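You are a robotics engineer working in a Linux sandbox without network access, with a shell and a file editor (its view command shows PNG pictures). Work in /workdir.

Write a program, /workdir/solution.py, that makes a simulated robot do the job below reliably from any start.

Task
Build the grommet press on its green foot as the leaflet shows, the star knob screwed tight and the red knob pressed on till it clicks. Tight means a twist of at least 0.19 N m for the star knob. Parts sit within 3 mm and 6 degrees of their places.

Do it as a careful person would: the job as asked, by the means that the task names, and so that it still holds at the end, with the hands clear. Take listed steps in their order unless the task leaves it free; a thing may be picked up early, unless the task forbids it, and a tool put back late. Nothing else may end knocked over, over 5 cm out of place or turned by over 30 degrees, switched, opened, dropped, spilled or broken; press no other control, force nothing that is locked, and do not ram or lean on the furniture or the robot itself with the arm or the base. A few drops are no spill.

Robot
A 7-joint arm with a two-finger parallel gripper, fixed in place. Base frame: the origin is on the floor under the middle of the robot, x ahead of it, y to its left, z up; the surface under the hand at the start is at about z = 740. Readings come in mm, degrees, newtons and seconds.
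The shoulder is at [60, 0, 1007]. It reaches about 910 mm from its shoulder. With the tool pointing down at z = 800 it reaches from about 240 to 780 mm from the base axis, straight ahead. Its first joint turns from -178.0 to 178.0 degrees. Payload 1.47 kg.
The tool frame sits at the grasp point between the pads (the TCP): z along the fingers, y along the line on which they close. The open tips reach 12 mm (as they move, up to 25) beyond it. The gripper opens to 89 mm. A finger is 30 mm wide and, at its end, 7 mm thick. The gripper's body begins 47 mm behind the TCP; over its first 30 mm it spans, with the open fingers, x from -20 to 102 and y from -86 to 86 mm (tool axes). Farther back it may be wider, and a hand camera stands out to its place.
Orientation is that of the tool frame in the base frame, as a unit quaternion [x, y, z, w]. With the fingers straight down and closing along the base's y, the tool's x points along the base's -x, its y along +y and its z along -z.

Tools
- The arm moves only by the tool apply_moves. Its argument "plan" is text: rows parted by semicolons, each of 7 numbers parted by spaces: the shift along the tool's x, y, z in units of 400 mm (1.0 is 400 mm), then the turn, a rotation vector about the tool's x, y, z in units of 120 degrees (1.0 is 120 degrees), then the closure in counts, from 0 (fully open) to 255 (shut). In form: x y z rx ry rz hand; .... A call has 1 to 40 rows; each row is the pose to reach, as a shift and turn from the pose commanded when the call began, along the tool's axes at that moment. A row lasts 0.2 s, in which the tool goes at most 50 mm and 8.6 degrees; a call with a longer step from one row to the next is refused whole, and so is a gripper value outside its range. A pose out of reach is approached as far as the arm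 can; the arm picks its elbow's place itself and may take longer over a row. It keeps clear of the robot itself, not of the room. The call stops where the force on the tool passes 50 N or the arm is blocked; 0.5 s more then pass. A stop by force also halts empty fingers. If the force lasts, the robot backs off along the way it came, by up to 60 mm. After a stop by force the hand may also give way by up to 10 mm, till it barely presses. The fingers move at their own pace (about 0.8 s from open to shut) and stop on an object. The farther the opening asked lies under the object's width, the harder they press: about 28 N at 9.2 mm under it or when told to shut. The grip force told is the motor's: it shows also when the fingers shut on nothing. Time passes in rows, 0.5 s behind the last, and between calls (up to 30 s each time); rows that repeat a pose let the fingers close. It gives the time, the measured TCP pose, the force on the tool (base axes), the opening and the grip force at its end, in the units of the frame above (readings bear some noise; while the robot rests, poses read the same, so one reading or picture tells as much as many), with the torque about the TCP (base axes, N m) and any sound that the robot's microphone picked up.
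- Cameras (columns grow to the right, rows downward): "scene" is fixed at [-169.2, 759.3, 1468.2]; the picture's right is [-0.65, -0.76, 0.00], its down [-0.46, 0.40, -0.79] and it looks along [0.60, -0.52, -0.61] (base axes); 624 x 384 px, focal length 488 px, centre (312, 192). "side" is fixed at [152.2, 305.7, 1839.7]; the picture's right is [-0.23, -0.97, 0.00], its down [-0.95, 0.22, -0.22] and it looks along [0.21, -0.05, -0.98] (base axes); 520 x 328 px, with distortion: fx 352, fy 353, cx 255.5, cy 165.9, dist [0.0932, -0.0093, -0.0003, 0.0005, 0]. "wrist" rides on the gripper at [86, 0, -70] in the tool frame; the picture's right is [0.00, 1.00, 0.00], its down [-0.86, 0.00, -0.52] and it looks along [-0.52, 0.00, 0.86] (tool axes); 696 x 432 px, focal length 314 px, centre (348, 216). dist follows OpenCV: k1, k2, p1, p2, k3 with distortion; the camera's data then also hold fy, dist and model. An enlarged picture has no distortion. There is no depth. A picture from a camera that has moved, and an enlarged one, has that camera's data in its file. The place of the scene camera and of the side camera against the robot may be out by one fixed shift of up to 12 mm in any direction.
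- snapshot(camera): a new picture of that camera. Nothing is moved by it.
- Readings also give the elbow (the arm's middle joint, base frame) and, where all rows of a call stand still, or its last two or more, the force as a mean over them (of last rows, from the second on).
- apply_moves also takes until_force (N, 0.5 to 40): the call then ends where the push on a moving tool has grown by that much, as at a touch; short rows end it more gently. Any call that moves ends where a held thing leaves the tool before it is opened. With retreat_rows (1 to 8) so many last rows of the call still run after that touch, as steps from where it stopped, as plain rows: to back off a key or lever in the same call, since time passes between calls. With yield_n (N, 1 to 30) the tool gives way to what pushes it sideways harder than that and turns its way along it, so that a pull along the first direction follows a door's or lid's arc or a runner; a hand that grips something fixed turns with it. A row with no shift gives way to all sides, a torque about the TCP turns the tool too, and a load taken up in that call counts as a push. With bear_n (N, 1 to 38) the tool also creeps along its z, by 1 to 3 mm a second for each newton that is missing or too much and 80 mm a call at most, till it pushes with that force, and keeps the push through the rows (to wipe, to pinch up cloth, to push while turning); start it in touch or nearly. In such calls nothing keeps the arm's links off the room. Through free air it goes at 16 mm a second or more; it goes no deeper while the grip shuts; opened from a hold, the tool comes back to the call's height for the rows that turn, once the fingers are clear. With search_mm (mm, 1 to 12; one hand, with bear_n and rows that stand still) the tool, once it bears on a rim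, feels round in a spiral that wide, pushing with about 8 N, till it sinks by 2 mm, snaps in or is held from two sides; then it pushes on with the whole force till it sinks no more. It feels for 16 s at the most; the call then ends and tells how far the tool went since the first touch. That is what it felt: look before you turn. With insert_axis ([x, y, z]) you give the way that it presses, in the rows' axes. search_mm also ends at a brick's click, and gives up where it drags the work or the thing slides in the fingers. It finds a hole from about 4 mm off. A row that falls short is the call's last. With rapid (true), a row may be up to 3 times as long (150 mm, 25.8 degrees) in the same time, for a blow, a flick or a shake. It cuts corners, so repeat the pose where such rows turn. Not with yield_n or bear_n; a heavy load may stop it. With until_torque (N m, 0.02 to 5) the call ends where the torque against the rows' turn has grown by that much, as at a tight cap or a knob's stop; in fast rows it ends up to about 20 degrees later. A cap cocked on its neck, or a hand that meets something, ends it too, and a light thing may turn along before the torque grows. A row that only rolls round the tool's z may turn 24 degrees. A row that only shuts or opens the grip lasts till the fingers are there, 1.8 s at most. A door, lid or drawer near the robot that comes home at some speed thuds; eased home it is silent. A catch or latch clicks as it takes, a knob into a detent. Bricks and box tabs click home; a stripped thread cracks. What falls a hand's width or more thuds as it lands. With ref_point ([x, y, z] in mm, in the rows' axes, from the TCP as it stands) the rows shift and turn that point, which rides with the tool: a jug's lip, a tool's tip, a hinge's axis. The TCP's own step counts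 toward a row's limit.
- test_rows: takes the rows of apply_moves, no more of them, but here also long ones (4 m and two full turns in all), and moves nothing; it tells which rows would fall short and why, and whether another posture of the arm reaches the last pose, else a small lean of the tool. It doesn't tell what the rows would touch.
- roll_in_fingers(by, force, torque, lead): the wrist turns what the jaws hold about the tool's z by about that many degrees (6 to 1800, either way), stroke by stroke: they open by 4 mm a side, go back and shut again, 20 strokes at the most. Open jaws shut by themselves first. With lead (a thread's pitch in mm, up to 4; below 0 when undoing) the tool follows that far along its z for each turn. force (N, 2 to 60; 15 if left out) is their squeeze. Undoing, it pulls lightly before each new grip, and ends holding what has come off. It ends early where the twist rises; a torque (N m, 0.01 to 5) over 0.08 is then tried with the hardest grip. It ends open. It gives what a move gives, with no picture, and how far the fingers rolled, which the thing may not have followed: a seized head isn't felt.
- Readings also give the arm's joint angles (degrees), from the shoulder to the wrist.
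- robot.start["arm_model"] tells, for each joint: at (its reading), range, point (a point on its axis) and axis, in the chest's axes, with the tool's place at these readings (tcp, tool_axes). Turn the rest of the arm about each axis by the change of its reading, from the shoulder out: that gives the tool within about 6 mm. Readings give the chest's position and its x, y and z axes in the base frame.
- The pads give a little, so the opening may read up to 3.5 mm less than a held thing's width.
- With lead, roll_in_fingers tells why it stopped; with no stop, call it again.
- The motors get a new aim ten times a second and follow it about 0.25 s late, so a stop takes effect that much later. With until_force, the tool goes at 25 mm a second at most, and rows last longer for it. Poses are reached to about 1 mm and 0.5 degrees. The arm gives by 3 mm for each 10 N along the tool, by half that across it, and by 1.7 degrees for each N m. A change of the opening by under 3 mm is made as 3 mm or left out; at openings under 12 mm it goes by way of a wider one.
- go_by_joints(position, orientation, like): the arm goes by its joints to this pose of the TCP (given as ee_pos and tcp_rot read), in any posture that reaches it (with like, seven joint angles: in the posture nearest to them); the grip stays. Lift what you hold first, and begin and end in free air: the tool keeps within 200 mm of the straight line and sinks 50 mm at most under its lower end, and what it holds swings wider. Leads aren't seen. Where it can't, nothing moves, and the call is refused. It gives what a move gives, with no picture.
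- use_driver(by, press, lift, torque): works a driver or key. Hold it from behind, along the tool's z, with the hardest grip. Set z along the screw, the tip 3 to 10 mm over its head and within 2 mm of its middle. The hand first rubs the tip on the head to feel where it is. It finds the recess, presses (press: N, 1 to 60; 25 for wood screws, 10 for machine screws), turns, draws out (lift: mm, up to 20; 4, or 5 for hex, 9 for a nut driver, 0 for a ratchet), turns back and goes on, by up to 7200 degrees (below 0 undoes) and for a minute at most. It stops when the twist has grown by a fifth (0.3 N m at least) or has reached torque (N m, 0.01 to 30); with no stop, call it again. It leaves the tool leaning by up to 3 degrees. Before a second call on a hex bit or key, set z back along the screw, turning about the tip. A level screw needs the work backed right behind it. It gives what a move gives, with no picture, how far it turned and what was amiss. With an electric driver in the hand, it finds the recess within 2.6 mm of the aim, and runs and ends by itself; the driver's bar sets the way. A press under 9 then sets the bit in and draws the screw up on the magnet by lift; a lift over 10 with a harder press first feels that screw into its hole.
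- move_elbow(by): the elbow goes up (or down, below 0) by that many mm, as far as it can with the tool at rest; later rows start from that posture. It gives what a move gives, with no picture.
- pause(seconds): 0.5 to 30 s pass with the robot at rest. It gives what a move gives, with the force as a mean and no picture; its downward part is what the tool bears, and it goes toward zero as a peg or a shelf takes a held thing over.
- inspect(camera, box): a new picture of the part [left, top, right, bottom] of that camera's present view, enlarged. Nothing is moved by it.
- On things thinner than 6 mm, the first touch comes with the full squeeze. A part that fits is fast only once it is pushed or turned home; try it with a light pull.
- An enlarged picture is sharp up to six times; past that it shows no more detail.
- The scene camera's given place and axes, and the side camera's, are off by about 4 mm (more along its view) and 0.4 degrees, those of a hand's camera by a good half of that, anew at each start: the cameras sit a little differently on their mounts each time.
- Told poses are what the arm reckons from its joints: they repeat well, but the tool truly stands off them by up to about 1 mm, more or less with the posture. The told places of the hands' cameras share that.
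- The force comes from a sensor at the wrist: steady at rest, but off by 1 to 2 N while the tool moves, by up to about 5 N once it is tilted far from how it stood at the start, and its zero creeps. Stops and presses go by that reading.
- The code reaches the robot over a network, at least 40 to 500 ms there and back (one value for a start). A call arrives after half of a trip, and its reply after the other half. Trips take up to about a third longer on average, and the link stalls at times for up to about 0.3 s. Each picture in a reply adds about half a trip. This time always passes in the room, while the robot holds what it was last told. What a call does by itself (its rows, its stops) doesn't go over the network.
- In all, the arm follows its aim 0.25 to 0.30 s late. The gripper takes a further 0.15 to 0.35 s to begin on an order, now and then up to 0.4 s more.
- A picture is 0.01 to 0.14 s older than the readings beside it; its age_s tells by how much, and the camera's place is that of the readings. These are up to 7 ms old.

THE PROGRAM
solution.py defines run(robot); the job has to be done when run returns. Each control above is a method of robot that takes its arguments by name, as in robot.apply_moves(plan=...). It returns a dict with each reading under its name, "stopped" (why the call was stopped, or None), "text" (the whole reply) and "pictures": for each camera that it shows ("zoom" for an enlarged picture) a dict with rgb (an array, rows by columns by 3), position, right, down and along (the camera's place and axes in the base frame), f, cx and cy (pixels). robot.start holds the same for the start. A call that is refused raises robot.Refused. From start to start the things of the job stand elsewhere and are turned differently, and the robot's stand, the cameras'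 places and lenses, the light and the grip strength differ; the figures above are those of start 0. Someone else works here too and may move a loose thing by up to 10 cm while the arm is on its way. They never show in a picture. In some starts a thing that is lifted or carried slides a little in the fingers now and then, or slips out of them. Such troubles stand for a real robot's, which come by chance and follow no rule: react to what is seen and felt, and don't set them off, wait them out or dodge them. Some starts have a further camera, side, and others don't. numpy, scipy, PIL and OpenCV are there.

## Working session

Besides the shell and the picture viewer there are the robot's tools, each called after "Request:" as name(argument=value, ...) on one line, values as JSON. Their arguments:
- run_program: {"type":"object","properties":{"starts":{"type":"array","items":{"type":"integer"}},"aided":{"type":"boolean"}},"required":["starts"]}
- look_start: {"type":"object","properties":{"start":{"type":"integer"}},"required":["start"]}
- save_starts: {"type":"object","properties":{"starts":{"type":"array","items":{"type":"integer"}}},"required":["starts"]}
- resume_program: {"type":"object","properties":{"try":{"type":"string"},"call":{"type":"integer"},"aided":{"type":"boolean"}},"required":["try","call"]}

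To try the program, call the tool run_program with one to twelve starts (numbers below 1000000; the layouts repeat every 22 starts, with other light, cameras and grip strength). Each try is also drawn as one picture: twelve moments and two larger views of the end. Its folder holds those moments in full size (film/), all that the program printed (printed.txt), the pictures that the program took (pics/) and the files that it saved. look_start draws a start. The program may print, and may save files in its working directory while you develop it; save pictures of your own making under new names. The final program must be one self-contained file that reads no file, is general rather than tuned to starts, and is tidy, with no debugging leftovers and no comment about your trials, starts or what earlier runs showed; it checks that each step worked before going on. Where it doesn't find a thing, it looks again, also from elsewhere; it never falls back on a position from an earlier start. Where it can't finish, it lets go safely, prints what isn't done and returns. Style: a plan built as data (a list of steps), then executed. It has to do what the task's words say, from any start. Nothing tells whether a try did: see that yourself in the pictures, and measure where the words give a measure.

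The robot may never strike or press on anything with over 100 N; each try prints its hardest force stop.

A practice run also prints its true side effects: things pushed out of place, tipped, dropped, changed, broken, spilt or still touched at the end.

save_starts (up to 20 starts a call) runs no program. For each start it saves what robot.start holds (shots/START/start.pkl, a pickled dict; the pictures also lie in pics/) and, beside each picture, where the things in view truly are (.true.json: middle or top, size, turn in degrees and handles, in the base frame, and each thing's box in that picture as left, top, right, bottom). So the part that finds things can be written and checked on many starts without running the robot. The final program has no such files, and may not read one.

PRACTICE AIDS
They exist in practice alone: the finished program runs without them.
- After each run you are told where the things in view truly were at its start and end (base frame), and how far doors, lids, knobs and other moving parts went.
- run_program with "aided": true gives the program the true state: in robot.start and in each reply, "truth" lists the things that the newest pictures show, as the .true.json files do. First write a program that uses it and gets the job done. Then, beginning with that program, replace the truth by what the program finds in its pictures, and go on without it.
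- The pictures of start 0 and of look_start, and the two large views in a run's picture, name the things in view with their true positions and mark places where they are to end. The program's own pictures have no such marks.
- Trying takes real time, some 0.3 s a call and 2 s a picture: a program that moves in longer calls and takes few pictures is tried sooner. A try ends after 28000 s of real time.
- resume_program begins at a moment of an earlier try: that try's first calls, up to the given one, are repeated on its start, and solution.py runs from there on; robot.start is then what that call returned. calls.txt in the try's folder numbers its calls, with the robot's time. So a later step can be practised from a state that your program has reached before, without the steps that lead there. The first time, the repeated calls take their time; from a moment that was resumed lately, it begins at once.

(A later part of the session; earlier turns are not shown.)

```bash
cd /workdir; ls -la . dev dev/src runs; cat dev/src/10_geometry.py dev/src/20_parts.py
```

```text
.:
total 76
drwxr-xr-x  8 agent agent  4096 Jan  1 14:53 .
drwxr-xr-x 22 root  root   4096 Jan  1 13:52 ..
drwxr-xr-x  3 agent agent  4096 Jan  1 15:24 dev
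drwxr-xr-x  2 agent agent  4096 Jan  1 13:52 pics
drwxr-xr-x 18 agent agent  4096 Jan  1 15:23 runs
drwxr-xr-x 34 agent agent  4096 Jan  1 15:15 shots
-rw-r--r--  1 agent agent 37382 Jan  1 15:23 solution.py
drwxr-xr-x  3 agent agent  4096 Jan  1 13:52 start0
drwxr-xr-x  2 agent agent  4096 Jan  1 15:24 tmp

dev:
total 52
drwxr-xr-x 3 agent agent 4096 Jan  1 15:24 .
drwxr-xr-x 8 agent agent 4096 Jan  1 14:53 ..
-rw-r--r-- 1 agent agent 2028 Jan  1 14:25 base.py
-rw-r--r-- 1 agent agent  689 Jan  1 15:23 collect.py
-rw-r--r-- 1 agent agent  314 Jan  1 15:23 note.py
drwxr-xr-x 2 agent agent 4096 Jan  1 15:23 src
-rw-r--r-- 1 agent agent 1096 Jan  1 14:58 t1.py
-rw-r--r-- 1 agent agent 2782 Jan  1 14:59 t2.py
-rw-r--r-- 1 agent agent 2418 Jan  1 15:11 t3.py
-rw-r--r-- 1 agent agent 1553 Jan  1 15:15 t4.py
-rw-r--r-- 1 agent agent  806 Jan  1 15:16 t5.py
-rw-r--r-- 1 agent agent 2295 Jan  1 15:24 t6.py
-rw-r--r-- 1 agent agent 1322 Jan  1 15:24 tools.py

dev/src:
total 56
drwxr-xr-x 2 agent agent 4096 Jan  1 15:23 .
drwxr-xr-x 3 agent agent 4096 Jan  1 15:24 ..
-rw-r--r-- 1 agent agent 7779 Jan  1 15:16 10_geometry.py
-rw-r--r-- 1 agent agent 3795 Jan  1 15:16 20_parts.py
-rw-r--r-- 1 agent agent 8323 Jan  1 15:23 30_vision.py
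-rw-r--r-- 1 agent agent 6247 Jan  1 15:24 35_survey.py
-rw-r--r-- 1 agent agent 6208 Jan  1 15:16 40_arm.py
-rw-r--r-- 1 agent agent 5983 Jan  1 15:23 50_bench.py

runs:
total 72
drwxr-xr-x 18 agent agent 4096 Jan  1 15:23 .
drwxr-xr-x  8 agent agent 4096 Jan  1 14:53 ..
drwxr-xr-x  4 agent agent 4096 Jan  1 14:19 002_start0
drwxr-xr-x  3 agent agent 4096 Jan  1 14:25 003_start2
drwxr-xr-x  4 agent agent 4096 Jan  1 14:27 004_start0
drwxr-xr-x  4 agent agent 4096 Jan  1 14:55 005_start0
drwxr-xr-x  4 agent agent 4096 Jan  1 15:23 007_start0
drwxr-xr-x  4 agent agent 4096 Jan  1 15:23 007_start1
drwxr-xr-x  4 agent agent 4096 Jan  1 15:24 007_start10
drwxr-xr-x  4 agent agent 4096 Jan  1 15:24 007_start11
drwxr-xr-x  4 agent agent 4096 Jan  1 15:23 007_start2
drwxr-xr-x  4 agent agent 4096 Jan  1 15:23 007_start3
drwxr-xr-x  4 agent agent 4096 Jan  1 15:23 007_start4
drwxr-xr-x  4 agent agent 4096 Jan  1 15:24 007_start5
drwxr-xr-x  4 agent agent 4096 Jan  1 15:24 007_start6
drwxr-xr-x  4 agent agent 4096 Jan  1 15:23 007_start7
drwxr-xr-x  4 agent agent 4096 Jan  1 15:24 007_start8
drwxr-xr-x  4 agent agent 4096 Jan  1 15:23 007_start9
"""Builds the grommet press: finds the parts with the cameras and fits them in the leaflet's order.

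Lengths are in mm, angles in degrees, forces in N. Poses are 4 x 4 matrices in the base frame.
"""
from collections import namedtuple
from itertools import product

import cv2
import numpy as np
from scipy.spatial.transform import Rotation

TABLE = 740.0
UP = np.array([0.0, 0.0, 1.0])


# ---------------------------------------------------------------- poses

def frame(at=(0, 0, 0), turn=(0, 0, 0)):
    """The pose with this origin and this rotation vector."""
    pose = np.eye(4)
    pose[:3, :3] = Rotation.from_rotvec(np.asarray(turn, float), degrees=True).as_matrix()
    pose[:3, 3] = at
    return pose


def standing(x, y, yaw=0.0, height=0.0):
    """The pose of an upright thing whose underside is at this height over the table."""
    return frame((x, y, TABLE + height), (0, 0, yaw))


def shifted(pose, by):
    return frame(by) @ pose


def raised(pose, by):
    return shifted(pose, (0, 0, by))


def inverse(pose):
    return np.linalg.inv(pose)


def apply(pose, points):
    return np.asarray(points, float) @ pose[:3, :3].T + pose[:3, 3]


def turn_of(pose):
    return Rotation.from_matrix(pose[:3, :3]).as_rotvec(degrees=True)


def yaw_of(pose):
    return np.degrees(np.arctan2(pose[1, 0], pose[0, 0]))


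def tilt_of(pose):
    return np.degrees(np.arccos(np.clip(pose[2, 2], -1, 1)))


def wrap(angle, period=360.0):
    return (angle + period / 2) % period - period / 2


def unit(vectors):
    return vectors / (np.linalg.norm(vectors, axis=-1, keepdims=True) + 1e-12)


def grid(*axes):
    return np.stack(np.meshgrid(*axes, indexing="ij"), -1).reshape(-1, len(axes))


def span(reach, step):
    """Even steps from -reach to reach, with zero among them."""
    count = int(np.ceil(reach / step))
    return np.arange(-count, count + 1) * step


# ---------------------------------------------------------------- shapes

class Body:
    """An upright solid: a round, box or star section whose size follows (size, height) pairs.

    A box is longer along x by twice `longer`; `bore` is a hole of the same section;
    `lean` moves the section along y for each mm of height.
    """

    LOBE = 2.6

    def __init__(self, section, outer, bore=(), at=(0, 0), longer=0.0, lean=0.0, smooth=()):
        self.section, self.at, self.longer, self.lean = section, np.array(at, float), longer, lean
        self.outer = np.array(outer, float)
        self.bore = np.array(bore, float).reshape(-1, 2)
        self.smooth = smooth

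    def size_at(self, x, y):
        if self.section == "box":
            return np.maximum(np.abs(x) - self.longer, np.abs(y))
        if self.section == "star":
            return np.hypot(x, y) - self.LOBE * np.cos(6 * np.arctan2(y, x))
        return np.hypot(x, y)

    def depth(self, points, hollow=True):
        """About how far the points lie inside the solid; below zero outside."""
        z = points[..., 2]
        size = self.size_at(points[..., 0] - self.at[0], points[..., 1] - self.at[1] - self.lean * z)
        depth = np.minimum(np.interp(z, self.outer[:, 1], self.outer[:, 0]) - size,
                           np.minimum(z - self.outer[0, 1], self.outer[-1, 1] - z))
        if hollow and len(self.bore):
            bore = np.interp(z, self.bore[:, 1], self.bore[:, 0], left=-99)
            depth = np.minimum(depth, size - bore)
        return depth

    def outline(self, size, z, count):
        """Points round the section, with their directions."""
        if self.section == "box":
            corners = self.corners(size, z)
            sides = np.roll(corners, -1, 0) - corners
            along = (np.arange(count // 4) + 1) / (count // 4 + 1)
            points = corners[:, None] + along[:, None] * sides[:, None]
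            return points.reshape(-1, 3), np.repeat(unit(sides), count // 4, 0)
        angle = (np.arange(count) + 0.5) * 2 * np.pi / count
        radius = size + (self.LOBE * np.cos(6 * angle) if self.section == "star" else 0)
        points = np.stack([radius * np.cos(angle), radius * np.sin(angle), 0 * angle], 1)
        return points + [*self.at, z], unit(np.roll(points, -1, 0) - np.roll(points, 1, 0))

    def corners(self, size, z):
        a, b = size + self.longer, size
        return np.array([[a, b, z], [-a, b, z], [-a, -b, z], [a, -b, z]]) + [*self.at, 0] + [0, self.lean * z, 0]

    def skin(self, step):
        """Points all over the solid's outside, about `step` apart."""
        heights = np.linspace(self.outer[0, 1], self.outer[-1, 1], int(np.ptp(self.outer[:, 1]) / step) + 2)
        rings = [(np.interp(z, self.outer[:, 1], self.outer[:, 0]), z) for z in heights]
        rings += [(size, heights[-1]) for size in np.arange(self.outer[-1, 0] - step, 0, -step)]
        found = [self.outline(size, z, 4 * int(2 * (size + self.longer) / step + 2))[0] for size, z in rings]
        return np.vstack(found + [self.corners(*ring) for ring in rings if self.section == "box"])

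    def flanks(self, size, z, eye):
        """Where the upright lines that a camera at `eye` sees cross this height."""
        if self.section == "box":
            return self.corners(size, z)
        way = eye[:2] - self.at
        half = np.arccos(min(1.0, size / (np.linalg.norm(way) + 1e-6)))
        angle = np.arctan2(way[1], way[0]) + np.array([half, -half])
        return np.stack([size * np.cos(angle), size * np.sin(angle), 0 * angle], 1) + [*self.at, z]

    def edges(self, eye):
        """Points on the solid's edges and on its outline as seen from `eye`, with their directions."""
        found = []
        for index, (size, z) in enumerate(np.vstack([self.outer, self.bore])):
            if index not in self.smooth:
                count = 96 if self.section == "star" else 4 * int(np.clip(round(0.7 * size + 3), 6, 18))
                found.append(self.outline(size, z, count))
        for low, high in zip(self.outer, self.outer[1:]):
            count = int(min(high[1] - low[1], 64) / 4)
            if count and self.section != "star":
                start, end = self.flanks(*low, eye), self.flanks(*high, eye)
                along = (np.arange(count) + 0.5) / count
                points = start[:, None] + along[:, None] * (end - start)[:, None]
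                found.append((points.reshape(-1, 3), np.repeat(unit(end - start), count, 0)))
        return found


class Shape:
    """A thing made of bodies; its origin lies in its underside."""

    def __init__(self, *bodies):
        self.bodies = bodies
        self.height = max(body.outer[-1, 1] for body in bodies)
        self.hull = [np.vstack([body.corners(size, z) if body.section == "box" else body.outline(size, z, 24)[0]
                                for size, z in body.outer]) for body in bodies]
        points = np.vstack(self.hull)
        self.middle = (points.min(0) + points.max(0)) / 2
        self.radius = np.linalg.norm(points - self.middle, axis=1).max()
        self.skin = np.vstack([body.skin(max(4.0, self.radius / 35)) for body in bodies])

    def depth(self, points, hollow=True):
        return np.max([body.depth(points, hollow) for body in self.bodies], axis=0)

    def edges(self, eye):
        """The edge points that the thing doesn't itself hide from `eye`, with their directions."""
        found = [edge for body in self.bodies for edge in body.edges(eye)]
        points, ways = np.vstack([edge[0] for edge in found]), np.vstack([edge[1] for edge in found])
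        steps = np.concatenate([[0.3, 0.7], np.arange(1.2, 12, 1.0), np.arange(12, min(2 * self.radius, 150), 2.5)])
        rays = points[:, None] + steps[:, None] * unit(eye - points)[:, None]
        seen = self.depth(rays).max(1) < 0.05
        return points[seen], ways[seen]


# ---------------------------------------------------------------- the things of the job

# The foot's origin lies under its column; its x points to the die's boss.
THROAT = 80.0
COLUMN = (Body("box", [(10, 16), (10, 111), (8, 113)]), Body("round", [(5, 113), (5, 127), (4, 130)]))
BOSS = Body("round", [(18, 16), (18, 32)], [(5.1, 16), (5.1, 31), (6.2, 32)], at=(THROAT, 0), smooth=(2,))
FOOT = Shape(Body("box", [(44.5, 0.6), (44.5, 14)], longer=50, at=(40, 0)), *COLUMN, BOSS,
             *(Body("round", [(6.5, 14), (6.5, 21)], at=(40 + x, y), smooth=(0,)) for x in (-80, 80) for y in (-30, 30)))
HOLDER = Shape(Body("box", [(28, 0), (28, 36)], longer=32))
LEAFLET = Shape(Body("box", [(1, 0), (1, 265)], longer=209, lean=0.53))

DIE = Shape(Body("round", [(4.8, 0), (4.8, 14)]), Body("round", [(11, 14), (11, 25.2), (10.3, 26)], smooth=(2,)),
            Body("round", [(3, 26), (2, 29)]))
RISER = Shape(Body("box", [(16, 0), (16, 64)], [(10.25, 0), (10.25, 62.5), (11.75, 64)]))
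HEAD = Shape(Body("box", [(18, 0), (18, 34)], [(10.25, 0), (10.25, 32.5), (11.75, 34)]),
             Body("box", [(11, 0.5), (11, 33.5)], longer=13, at=(41, 0)),
             Body("round", [(17, 0), (17, 34)], [(7.5, 0), (7.5, 32.5), (9, 34)], at=(THROAT, 0)),
             Body("round", [(15.5, 34), (15.5, 39)], [(11, 34), (11, 37.5), (12.4, 39)], at=(THROAT, 0)))
STAR = Shape(Body("round", [(11, 0), (11, 10)]), Body("star", [(18.5, 10), (18.5, 22.5), (17, 24)]))
SPRING = Shape(Body("round", [(10.2, 1.2), (10.2, 28.8)], [(8.2, 1.2), (8.2, 28.8)]))
RAM = Shape(Body("round", [(7, 0), (7, 82)]), Body("round", [(12, 82), (12, 87.5)]),
            Body("round", [(5, 87.5), (5, 100.3), (3.6, 102)]))
PALM = Shape(Body("round", [(11, 0), (11, 16)]), Body("round", [(22, 16), (22, 26), (16, 29.5), (8, 32), (1, 33)], smooth=(2, 3, 4)))


class Hand:
    """The gripper at an opening, as boxes in the tool frame."""

    WIDEST = 88.8

    def __init__(self, opening):
        gap, tip = opening / 2, self.tip(opening)
        finger = [(-15.5, 15.5, gap, gap + 7, tip - 47, tip),
                  (-9, 9, gap, gap + 15, tip - 47, tip - 9),
                  (-15, 15, gap, gap + 18, tip - 62, tip - 38),
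                  (-12, 12, gap, gap + 28, tip - 66, tip - 46),
                  (-12, 12, gap, min(gap + 40, 86), tip - 72, tip - 53),
                  (-8, 8, 45, min(gap + 52, 87), -95, tip - 61)]
        trunk = [(-25, 25, -53, 53, -75, -45), (-38, 38, -53, 53, -150, -75), (-50, -25, -22, 22, -120, -68),
                 (68, 104, -14, 14, -90, -47), (30, 90, -7, 7, -125, -78), (-50, 50, -50, 50, -300, -150)]
        other = [(x0, x1, -y1, -y0, z0, z1) for x0, x1, y0, y1, z0, z1 in finger]
        boxes = np.array(finger + other + trunk, float).reshape(-1, 3, 2)
        self.centres, self.halves = boxes.mean(2), np.ptp(boxes, axis=2) / 2
        self.hull = [grid(*box) for box in boxes[[0, 1, 2, 6, 7, 8]]]
        self.middle = np.zeros(3)
        self.corners = np.vstack([grid(*box) for box in boxes])

    @staticmethod
    def tip(opening):
        """How far the fingertips reach beyond the TCP."""
        return float(np.interp(opening, (0, 19, 37, 54, 72, 89), (24.5, 25.5, 24.6, 22.4, 18.3, 12.4)))

    def clearance(self, pose, points, enough=30.0):
        """The distance from the gripper at this pose to the nearest of the points, up to `enough`."""
        local = apply(inverse(pose), points).astype(np.float32)
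        local = local[((local > self.corners.min(0) - enough) & (local < self.corners.max(0) + enough)).all(1)]
        if not len(local):
            return enough
        gaps = np.maximum(np.abs(local[:, None] - self.centres.astype(np.float32)) - self.halves.astype(np.float32), 0)
        return min(enough, float(np.sqrt((gaps * gaps).sum(2).min())))
```

```bash
cd /workdir; cat dev/src/30_vision.py dev/src/35_survey.py
```

```text
# ---------------------------------------------------------------- pictures and edge fitting

class View:
    """A picture with its camera; `free` marks the pixels that nothing known is in front of."""

    def __init__(self, picture, mount=None):
        self.rgb = np.ascontiguousarray(picture["rgb"])
        self.f = picture["f"]
        self.centre = np.array([picture["cx"], picture["cy"]]) - 0.5
        axes = np.column_stack([picture["right"], picture["down"], picture["along"]])
        self.told = frame(picture["position"], Rotation.from_matrix(axes).as_rotvec(degrees=True))
        self.pose = self.told if mount is None else self.told @ mount
        self.free = np.ones(self.rgb.shape[:2], np.uint8)
        self.tone = np.sqrt(self.rgb.astype(np.float32) + 8)
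        self.slopes = {}

    @property
    def eye(self):
        return self.pose[:3, 3]

    def local(self, points):
        return (points - self.eye) @ self.pose[:3, :3]

    def project(self, points):
        local = self.local(points)
        return self.centre + self.f * local[..., :2] / np.maximum(local[..., 2:], 1.0)

    def scale(self, point):
        """Pixels to the mm at this point."""
        return self.f / max(self.local(point)[2], 1.0)

    def silhouette(self, shape, pose):
        mask = np.zeros_like(self.free)
        for points in shape.hull:
            pixels = np.clip(self.project(apply(pose, points)), -20000, 20000)
            cv2.fillConvexPoly(mask, cv2.convexHull(np.round(pixels).astype(np.int32)), 1)
        return mask

    def cover(self, shape, pose, margin=1.5):
        """Leaves out the pixels of a thing that stands in the way."""
        width = 2 * int(min(25, margin * self.scale(apply(pose, shape.middle)))) + 3
        self.free[cv2.dilate(self.silhouette(shape, pose), np.ones((width, width), np.uint8)) > 0] = 0

    def shows(self, pixels):
        return sample(self.free, pixels, cv2.INTER_NEAREST) > 0

    def slope(self, blur):
        """The products of the colour's slopes at this blur, and the level of their grain."""
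        blur = 0.8 * 1.5 ** max(0, round(np.log(blur / 0.8) / np.log(1.5)))
        if blur not in self.slopes:
            tone = cv2.GaussianBlur(self.tone, (0, 0), blur)
            dx, dy = (cv2.Sobel(tone, cv2.CV_32F, *order, scale=blur / 8) for order in ((1, 0), (0, 1)))
            products = np.dstack([(dx * dx).sum(2), (dx * dy).sum(2), (dy * dy).sum(2)])
            self.slopes[blur] = products, np.sqrt(np.median(products[::4, ::4, 0]))
        return self.slopes[blur]

    def edge_strength(self, pixels, normals, blur):
        """How steeply the colour changes along the normals rather than across them, in units of a faint edge."""
        products, grain = self.slope(blur)
        xx, xy, yy = np.moveaxis(sample(products, pixels), -1, 0)
        across = normals[..., 0] ** 2 * xx + 2 * normals[..., 0] * normals[..., 1] * xy + normals[..., 1] ** 2 * yy
        along = xx + yy - across
        return np.maximum(np.sqrt(np.maximum(across, 0)) - np.sqrt(np.maximum(along, 0)), 0) / (0.05 + 2 * grain)

    def edges(self, shape, pose):
        """The shape's edge points in view: in its own frame, as pixels, and their normals in the picture."""
        points, ways = shape.edges(apply(inverse(pose), self.eye))
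        pixels = self.project(apply(pose, points))
        along = unit(self.project(apply(pose, points + 0.1 * ways)) - pixels)
        seen = self.shows(pixels)
        return points[seen], pixels[seen], (along[:, ::-1] * [1, -1])[seen]


def sample(image, pixels, method=cv2.INTER_LINEAR):
    """The image's values at the pixels; zero outside it."""
    flat = pixels.reshape(-1, 2).astype(np.float32)
    padded = np.vstack([flat, np.zeros((1024 - len(flat) % 1024, 2), np.float32)]).reshape(-1, 1024, 2)
    values = cv2.remap(image, padded, None, method)
    return values.reshape(-1, *image.shape[2:])[:len(flat)].reshape(pixels.shape[:-1] + image.shape[2:])


def nudged(shape, pose, change):
    """The pose after a shift and a turn about the shape's middle, both in the shape's own axes."""
    return pose @ frame(shape.middle + change[:3], change[3:]) @ frame(-shape.middle)


def edge_scores(shape, pose, views, changes, width):
    """How well the shape's edges, taken as `width` mm wide, match the views after each change: 0 to 1."""
    turns = Rotation.from_rotvec(changes[:, 3:], degrees=True).as_matrix()
    total, count = np.zeros(len(changes)), 0
    for view in views:
        points, _, normals = view.edges(shape, pose)
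        stride = 1 + len(points) * len(changes) // 400000
        points, normals = points[::stride] - shape.middle, normals[::stride]
        if len(points):
            moved = points @ turns.transpose(0, 2, 1) + shape.middle + changes[:, None, :3]
            blur = width * view.scale(apply(pose, shape.middle))
            strength = view.edge_strength(view.project(apply(pose, moved)), normals, blur)
            total += stride * (strength / (strength + 1)).sum(1)
            count += stride * len(points)
    return total / max(count, 30)


def edge_score(shape, pose, views, width=0.15):
    return edge_scores(shape, pose, views, np.zeros((1, 6)), width)[0]


def search(shape, pose, views, reach, step):
    """The best pose on a grid; `reach` gives how far to look in each shift and turn."""
    steps = [step] * 3 + [np.degrees(1.5 * step / shape.radius)] * 3
    changes = grid(*(span(far, by) for far, by in zip(reach, steps)))
    return nudged(shape, pose, changes[np.argmax(edge_scores(shape, pose, views, changes, 0.55 * step))])


def edge_offsets(view, pixels, normals, reach):
    """How far along its normal each point's edge lies, in pixels, and how sure that is."""
    step = max(0.5, reach / 6)
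    offsets = np.arange(-12, 13) * step
    strength = view.edge_strength(pixels[:, None] + offsets[:, None] * normals[:, None], normals[:, None], step)
    before, here, after = strength[:, :-2], strength[:, 1:-1], strength[:, 2:]
    merit = (here > before) * (here >= after) * here ** 2 / (here ** 2 + 1) * np.exp(-(offsets[1:-1] / reach) ** 2)
    best = np.arange(len(pixels)), merit.argmax(1)
    fine = 0.5 * (after[best] - before[best]) / np.maximum(2 * here[best] - before[best] - after[best], 1e-6)
    return offsets[1:-1][best[1]] + step * np.clip(fine, -0.5, 0.5), merit[best]


def edge_equations(shape, pose, view, reach):
    """Linear equations that tie changes of the pose and of the camera's mount to the edges found, in mm."""
    points, pixels, normals = view.edges(shape, pose)
    scale = view.scale(apply(pose, shape.middle))
    offsets, weights = edge_offsets(view, pixels, normals, max(reach * scale, 1.2))
    local = view.local(apply(pose, points))
    pull = np.column_stack([normals, -(normals * local[:, :2]).sum(1) / local[:, 2]]) * view.f / local[:, 2:] / scale
    own = pull @ view.pose[:3, :3].T @ pose[:3, :3]
    rows = np.hstack([own, np.radians(np.cross(points - shape.middle, own)), -pull, -np.radians(np.cross(local, pull))])
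    return rows, offsets / scale, weights


def refine(shape, pose, views, spread, reaches=(1.2, 0.8, 0.5, 0.35, 0.25), mount_spread=None):
    """Fits the shape's edges to the views; `spread` tells how far each shift and turn may be out.

    With `mount_spread` the mount of the views' camera is fitted too, and the views are set by it.
    """
    spread = np.concatenate([spread, np.zeros(6) if mount_spread is None else mount_spread])
    change, start, cameras = np.zeros(12), pose, [view.pose for view in views]
    for reach in reaches:
        found = [edge_equations(shape, pose, view, reach) for view in views]
        rows, offsets, weights = (np.concatenate(column) for column in zip(*found))
        scaled, step = rows * spread, np.zeros(12)
        for _ in range(4):
            trust = weights / (1 + ((offsets - scaled @ step) / (0.6 * reach)) ** 2) / (2.5 * reach) ** 2
            step = np.linalg.solve(scaled.T @ (trust[:, None] * scaled) + np.eye(12), scaled.T @ (trust * offsets) - change)
        change += step
        pose = nudged(shape, start, (change * spread)[:6])
        if mount_spread is not None:
            for view, camera in zip(views, cameras):
                view.pose = camera @ frame(*(change * spread)[6:].reshape(2, 3))
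    return pose


# ---------------------------------------------------------------- finding things on the table

def ramp(values, zero, one):
    return np.clip((values - zero) / (one - zero), 0, 1)


def table_colour(view, around):
    """The log colour of the table top near a point."""
    pixels = view.project(grid(around[0] + span(200, 10), around[1] + span(200, 10), [TABLE]))
    pixels = pixels[view.shows(pixels)]
    colours = sample(view.rgb, pixels) if len(pixels) > 100 else view.rgb[view.free > 0]
    return np.median(np.log(colours.astype(np.float32) + 6), axis=0)


def tints(view, around):
    """For each material, how much each pixel looks like it (0 to 1), judged against the table's grey."""
    logs = np.log(cv2.GaussianBlur(view.rgb.astype(np.float32), (0, 0), 0.7) + 6) - table_colour(view, around)
    light = logs[..., 1]
    red, blue = logs[..., 0] - light, logs[..., 2] - light
    grey = ramp(np.hypot(red, blue), 0.24, 0.14)
    ground = cv2.medianBlur(view.rgb[..., 1], 2 * int(22 * view.scale(np.append(around[:2], TABLE))) + 3)
    speckle = np.abs(light - cv2.GaussianBlur(light, (0, 0), 2.0)) * ramp(ground, 20, 45)
    return {"green": ramp(blue, -0.08, -0.17) * ramp(red, 0.01, -0.04) * ramp(red, -0.42, -0.3) * ramp(light, 0.3, 0.1),
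            "red": ramp(red, 0.55, 0.8),
            "wood": ramp(red, 0.12, 0.2) * ramp(red, 0.7, 0.55) * ramp(blue, -0.2, -0.3),
            "brass": ramp(blue, -0.65, -0.9) * ramp(red, 1.0, 0.8),
            "black": ramp(light, -0.5, -0.85) * grey,
            "paper": ramp(light, 0.05, 0.25) * grey,
            "steel": ramp(cv2.GaussianBlur(speckle, (0, 0), 1.0), 0.02, 0.09) * grey}


class Chart:
    """What several views show over a square of the table, on a grid."""

    CELL = 3.0

    def __init__(self, views, centre, reach):
        self.views = views
        self.tints = [tints(view, centre) for view in views]
        self.xs, self.ys = (middle + span(reach, self.CELL) for middle in centre[:2])
        self.cells = grid(self.xs, self.ys, [TABLE]).reshape(len(self.xs), len(self.ys), 3)

    def layer(self, tint, height):
        """How much each cell at this height has the tint, as a mean over the views that show it."""
        total, count = 0.0, 0.0
        for view, maps in zip(self.views, self.tints):
            pixels = view.project(self.cells + height * UP)
            shown = view.shows(pixels)
            total, count = total + shown * sample(maps[tint], pixels), count + shown
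        return (total / np.maximum(count, 1)).astype(np.float32)

    def guesses(self, shape, tint, rest, period, count, allowed=None):
        """The likeliest poses of a shape that rests on the table as `rest` does, turned by any yaw."""
        top = apply(rest, shape.skin)[:, 2].max()
        heights = [min(top, 20) * 0.7, top * 0.85] if top < 100 else [12.0]
        layers = [self.layer(tint, height) for height in heights]
        side = span(shape.radius + np.linalg.norm(apply(rest, shape.middle)[:2]) + 15, self.CELL)
        best, best_yaw = np.full(self.cells.shape[:2], -9, np.float32), np.zeros(self.cells.shape[:2])
        for yaw in np.arange(0, period, 10.0) if period else [0.0]:
            score = 0.0
            for height, layer in zip(heights, layers):
                points = apply(inverse(frame(turn=(0, 0, yaw)) @ rest), grid(side, side, [height]))
                inside = (shape.depth(points, hollow=False) > 0).astype(np.uint8).reshape(len(side), -1)
                ring = cv2.dilate(inside, np.ones((9, 9), np.uint8)) - cv2.dilate(inside, np.ones((3, 3), np.uint8))
                kernel = inside / max(inside.sum(), 1) - ring / max(ring.sum(), 1)
                score = score + cv2.filter2D(layer, -1, kernel.astype(np.float32)) / len(heights)
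            best_yaw[score > best] = yaw
            best = np.maximum(best, score)
        if allowed is not None:
            best[~allowed(self.cells)] = -9
        found = []
        while len(found) < count and best.max() > 0.12:
            i, j = np.unravel_index(best.argmax(), best.shape)
            found.append((float(best[i, j]), standing(self.xs[i], self.ys[j], best_yaw[i, j]) @ rest))
            best[np.linalg.norm(self.cells - self.cells[i, j], axis=2) < max(18, 0.4 * shape.radius)] = -9
        return found

    def likeness(self, shape, pose, tint):
        """The share of the shape's picture that has the tint."""
        total = count = 0.0
        for view, maps in zip(self.views, self.tints):
            inside = (view.silhouette(shape, pose) & view.free) > 0
            total, count = total + maps[tint][inside].sum(), count + inside.sum()
        return total / max(count, 20)

    def fitted(self, shape, pose, turns):
        """The pose slid and turned on its ground until the edges fit."""
        pose = search(shape, pose, self.views, (6, 6, 0, 0, 0, 9 if turns else 0), 1.5)
        return refine(shape, pose, self.views, (2, 2, 0, 0, 0, 3 if turns else 0), (2.5, 2, 1.5))

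    def cover(self, shape, pose):
        for view in self.views:
            view.cover(shape, pose, 2.0)

    def leaflet(self, site):
        """The leaflet's pose behind the foot, by the step from paper to ground along its lower edges."""
        slope = LEAFLET.bodies[0].lean
        rim = [((x, 8 * slope, 8), (x, -8, 0)) for x in np.linspace(-200, 200, 21)]
        rim += [((203 * side, z * slope, z), (218 * side, z * slope, z)) for side in (-1, 1) for z in range(10, 190, 15)]
        shifts, best = grid(np.arange(50, 300, 6.0), span(300, 8), [0.0]), (-1, None)
        for turn in span(24, 2):
            pose = site @ frame(turn=(0, 0, turn - 90))
            points = apply(pose, rim) + (shifts @ site[:3, :3].T)[:, None, None]
            score = 0.0
            for view, maps in zip(self.views, self.tints):
                pixels = view.project(points)
                paper = sample(maps["paper"], pixels)
                score = score + ((paper[..., 0] - paper[..., 1]) * view.shows(pixels).all(2)).sum(1)
            if score.max() > best[0]:
                best = score.max(), shifted(pose, site[:3, :3] @ shifts[score.argmax()])
        note("leaflet", best[0])
        return refine(LEAFLET, best[1], self.views, (4, 4, 0, 0, 0, 1), (5, 3, 2))
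```

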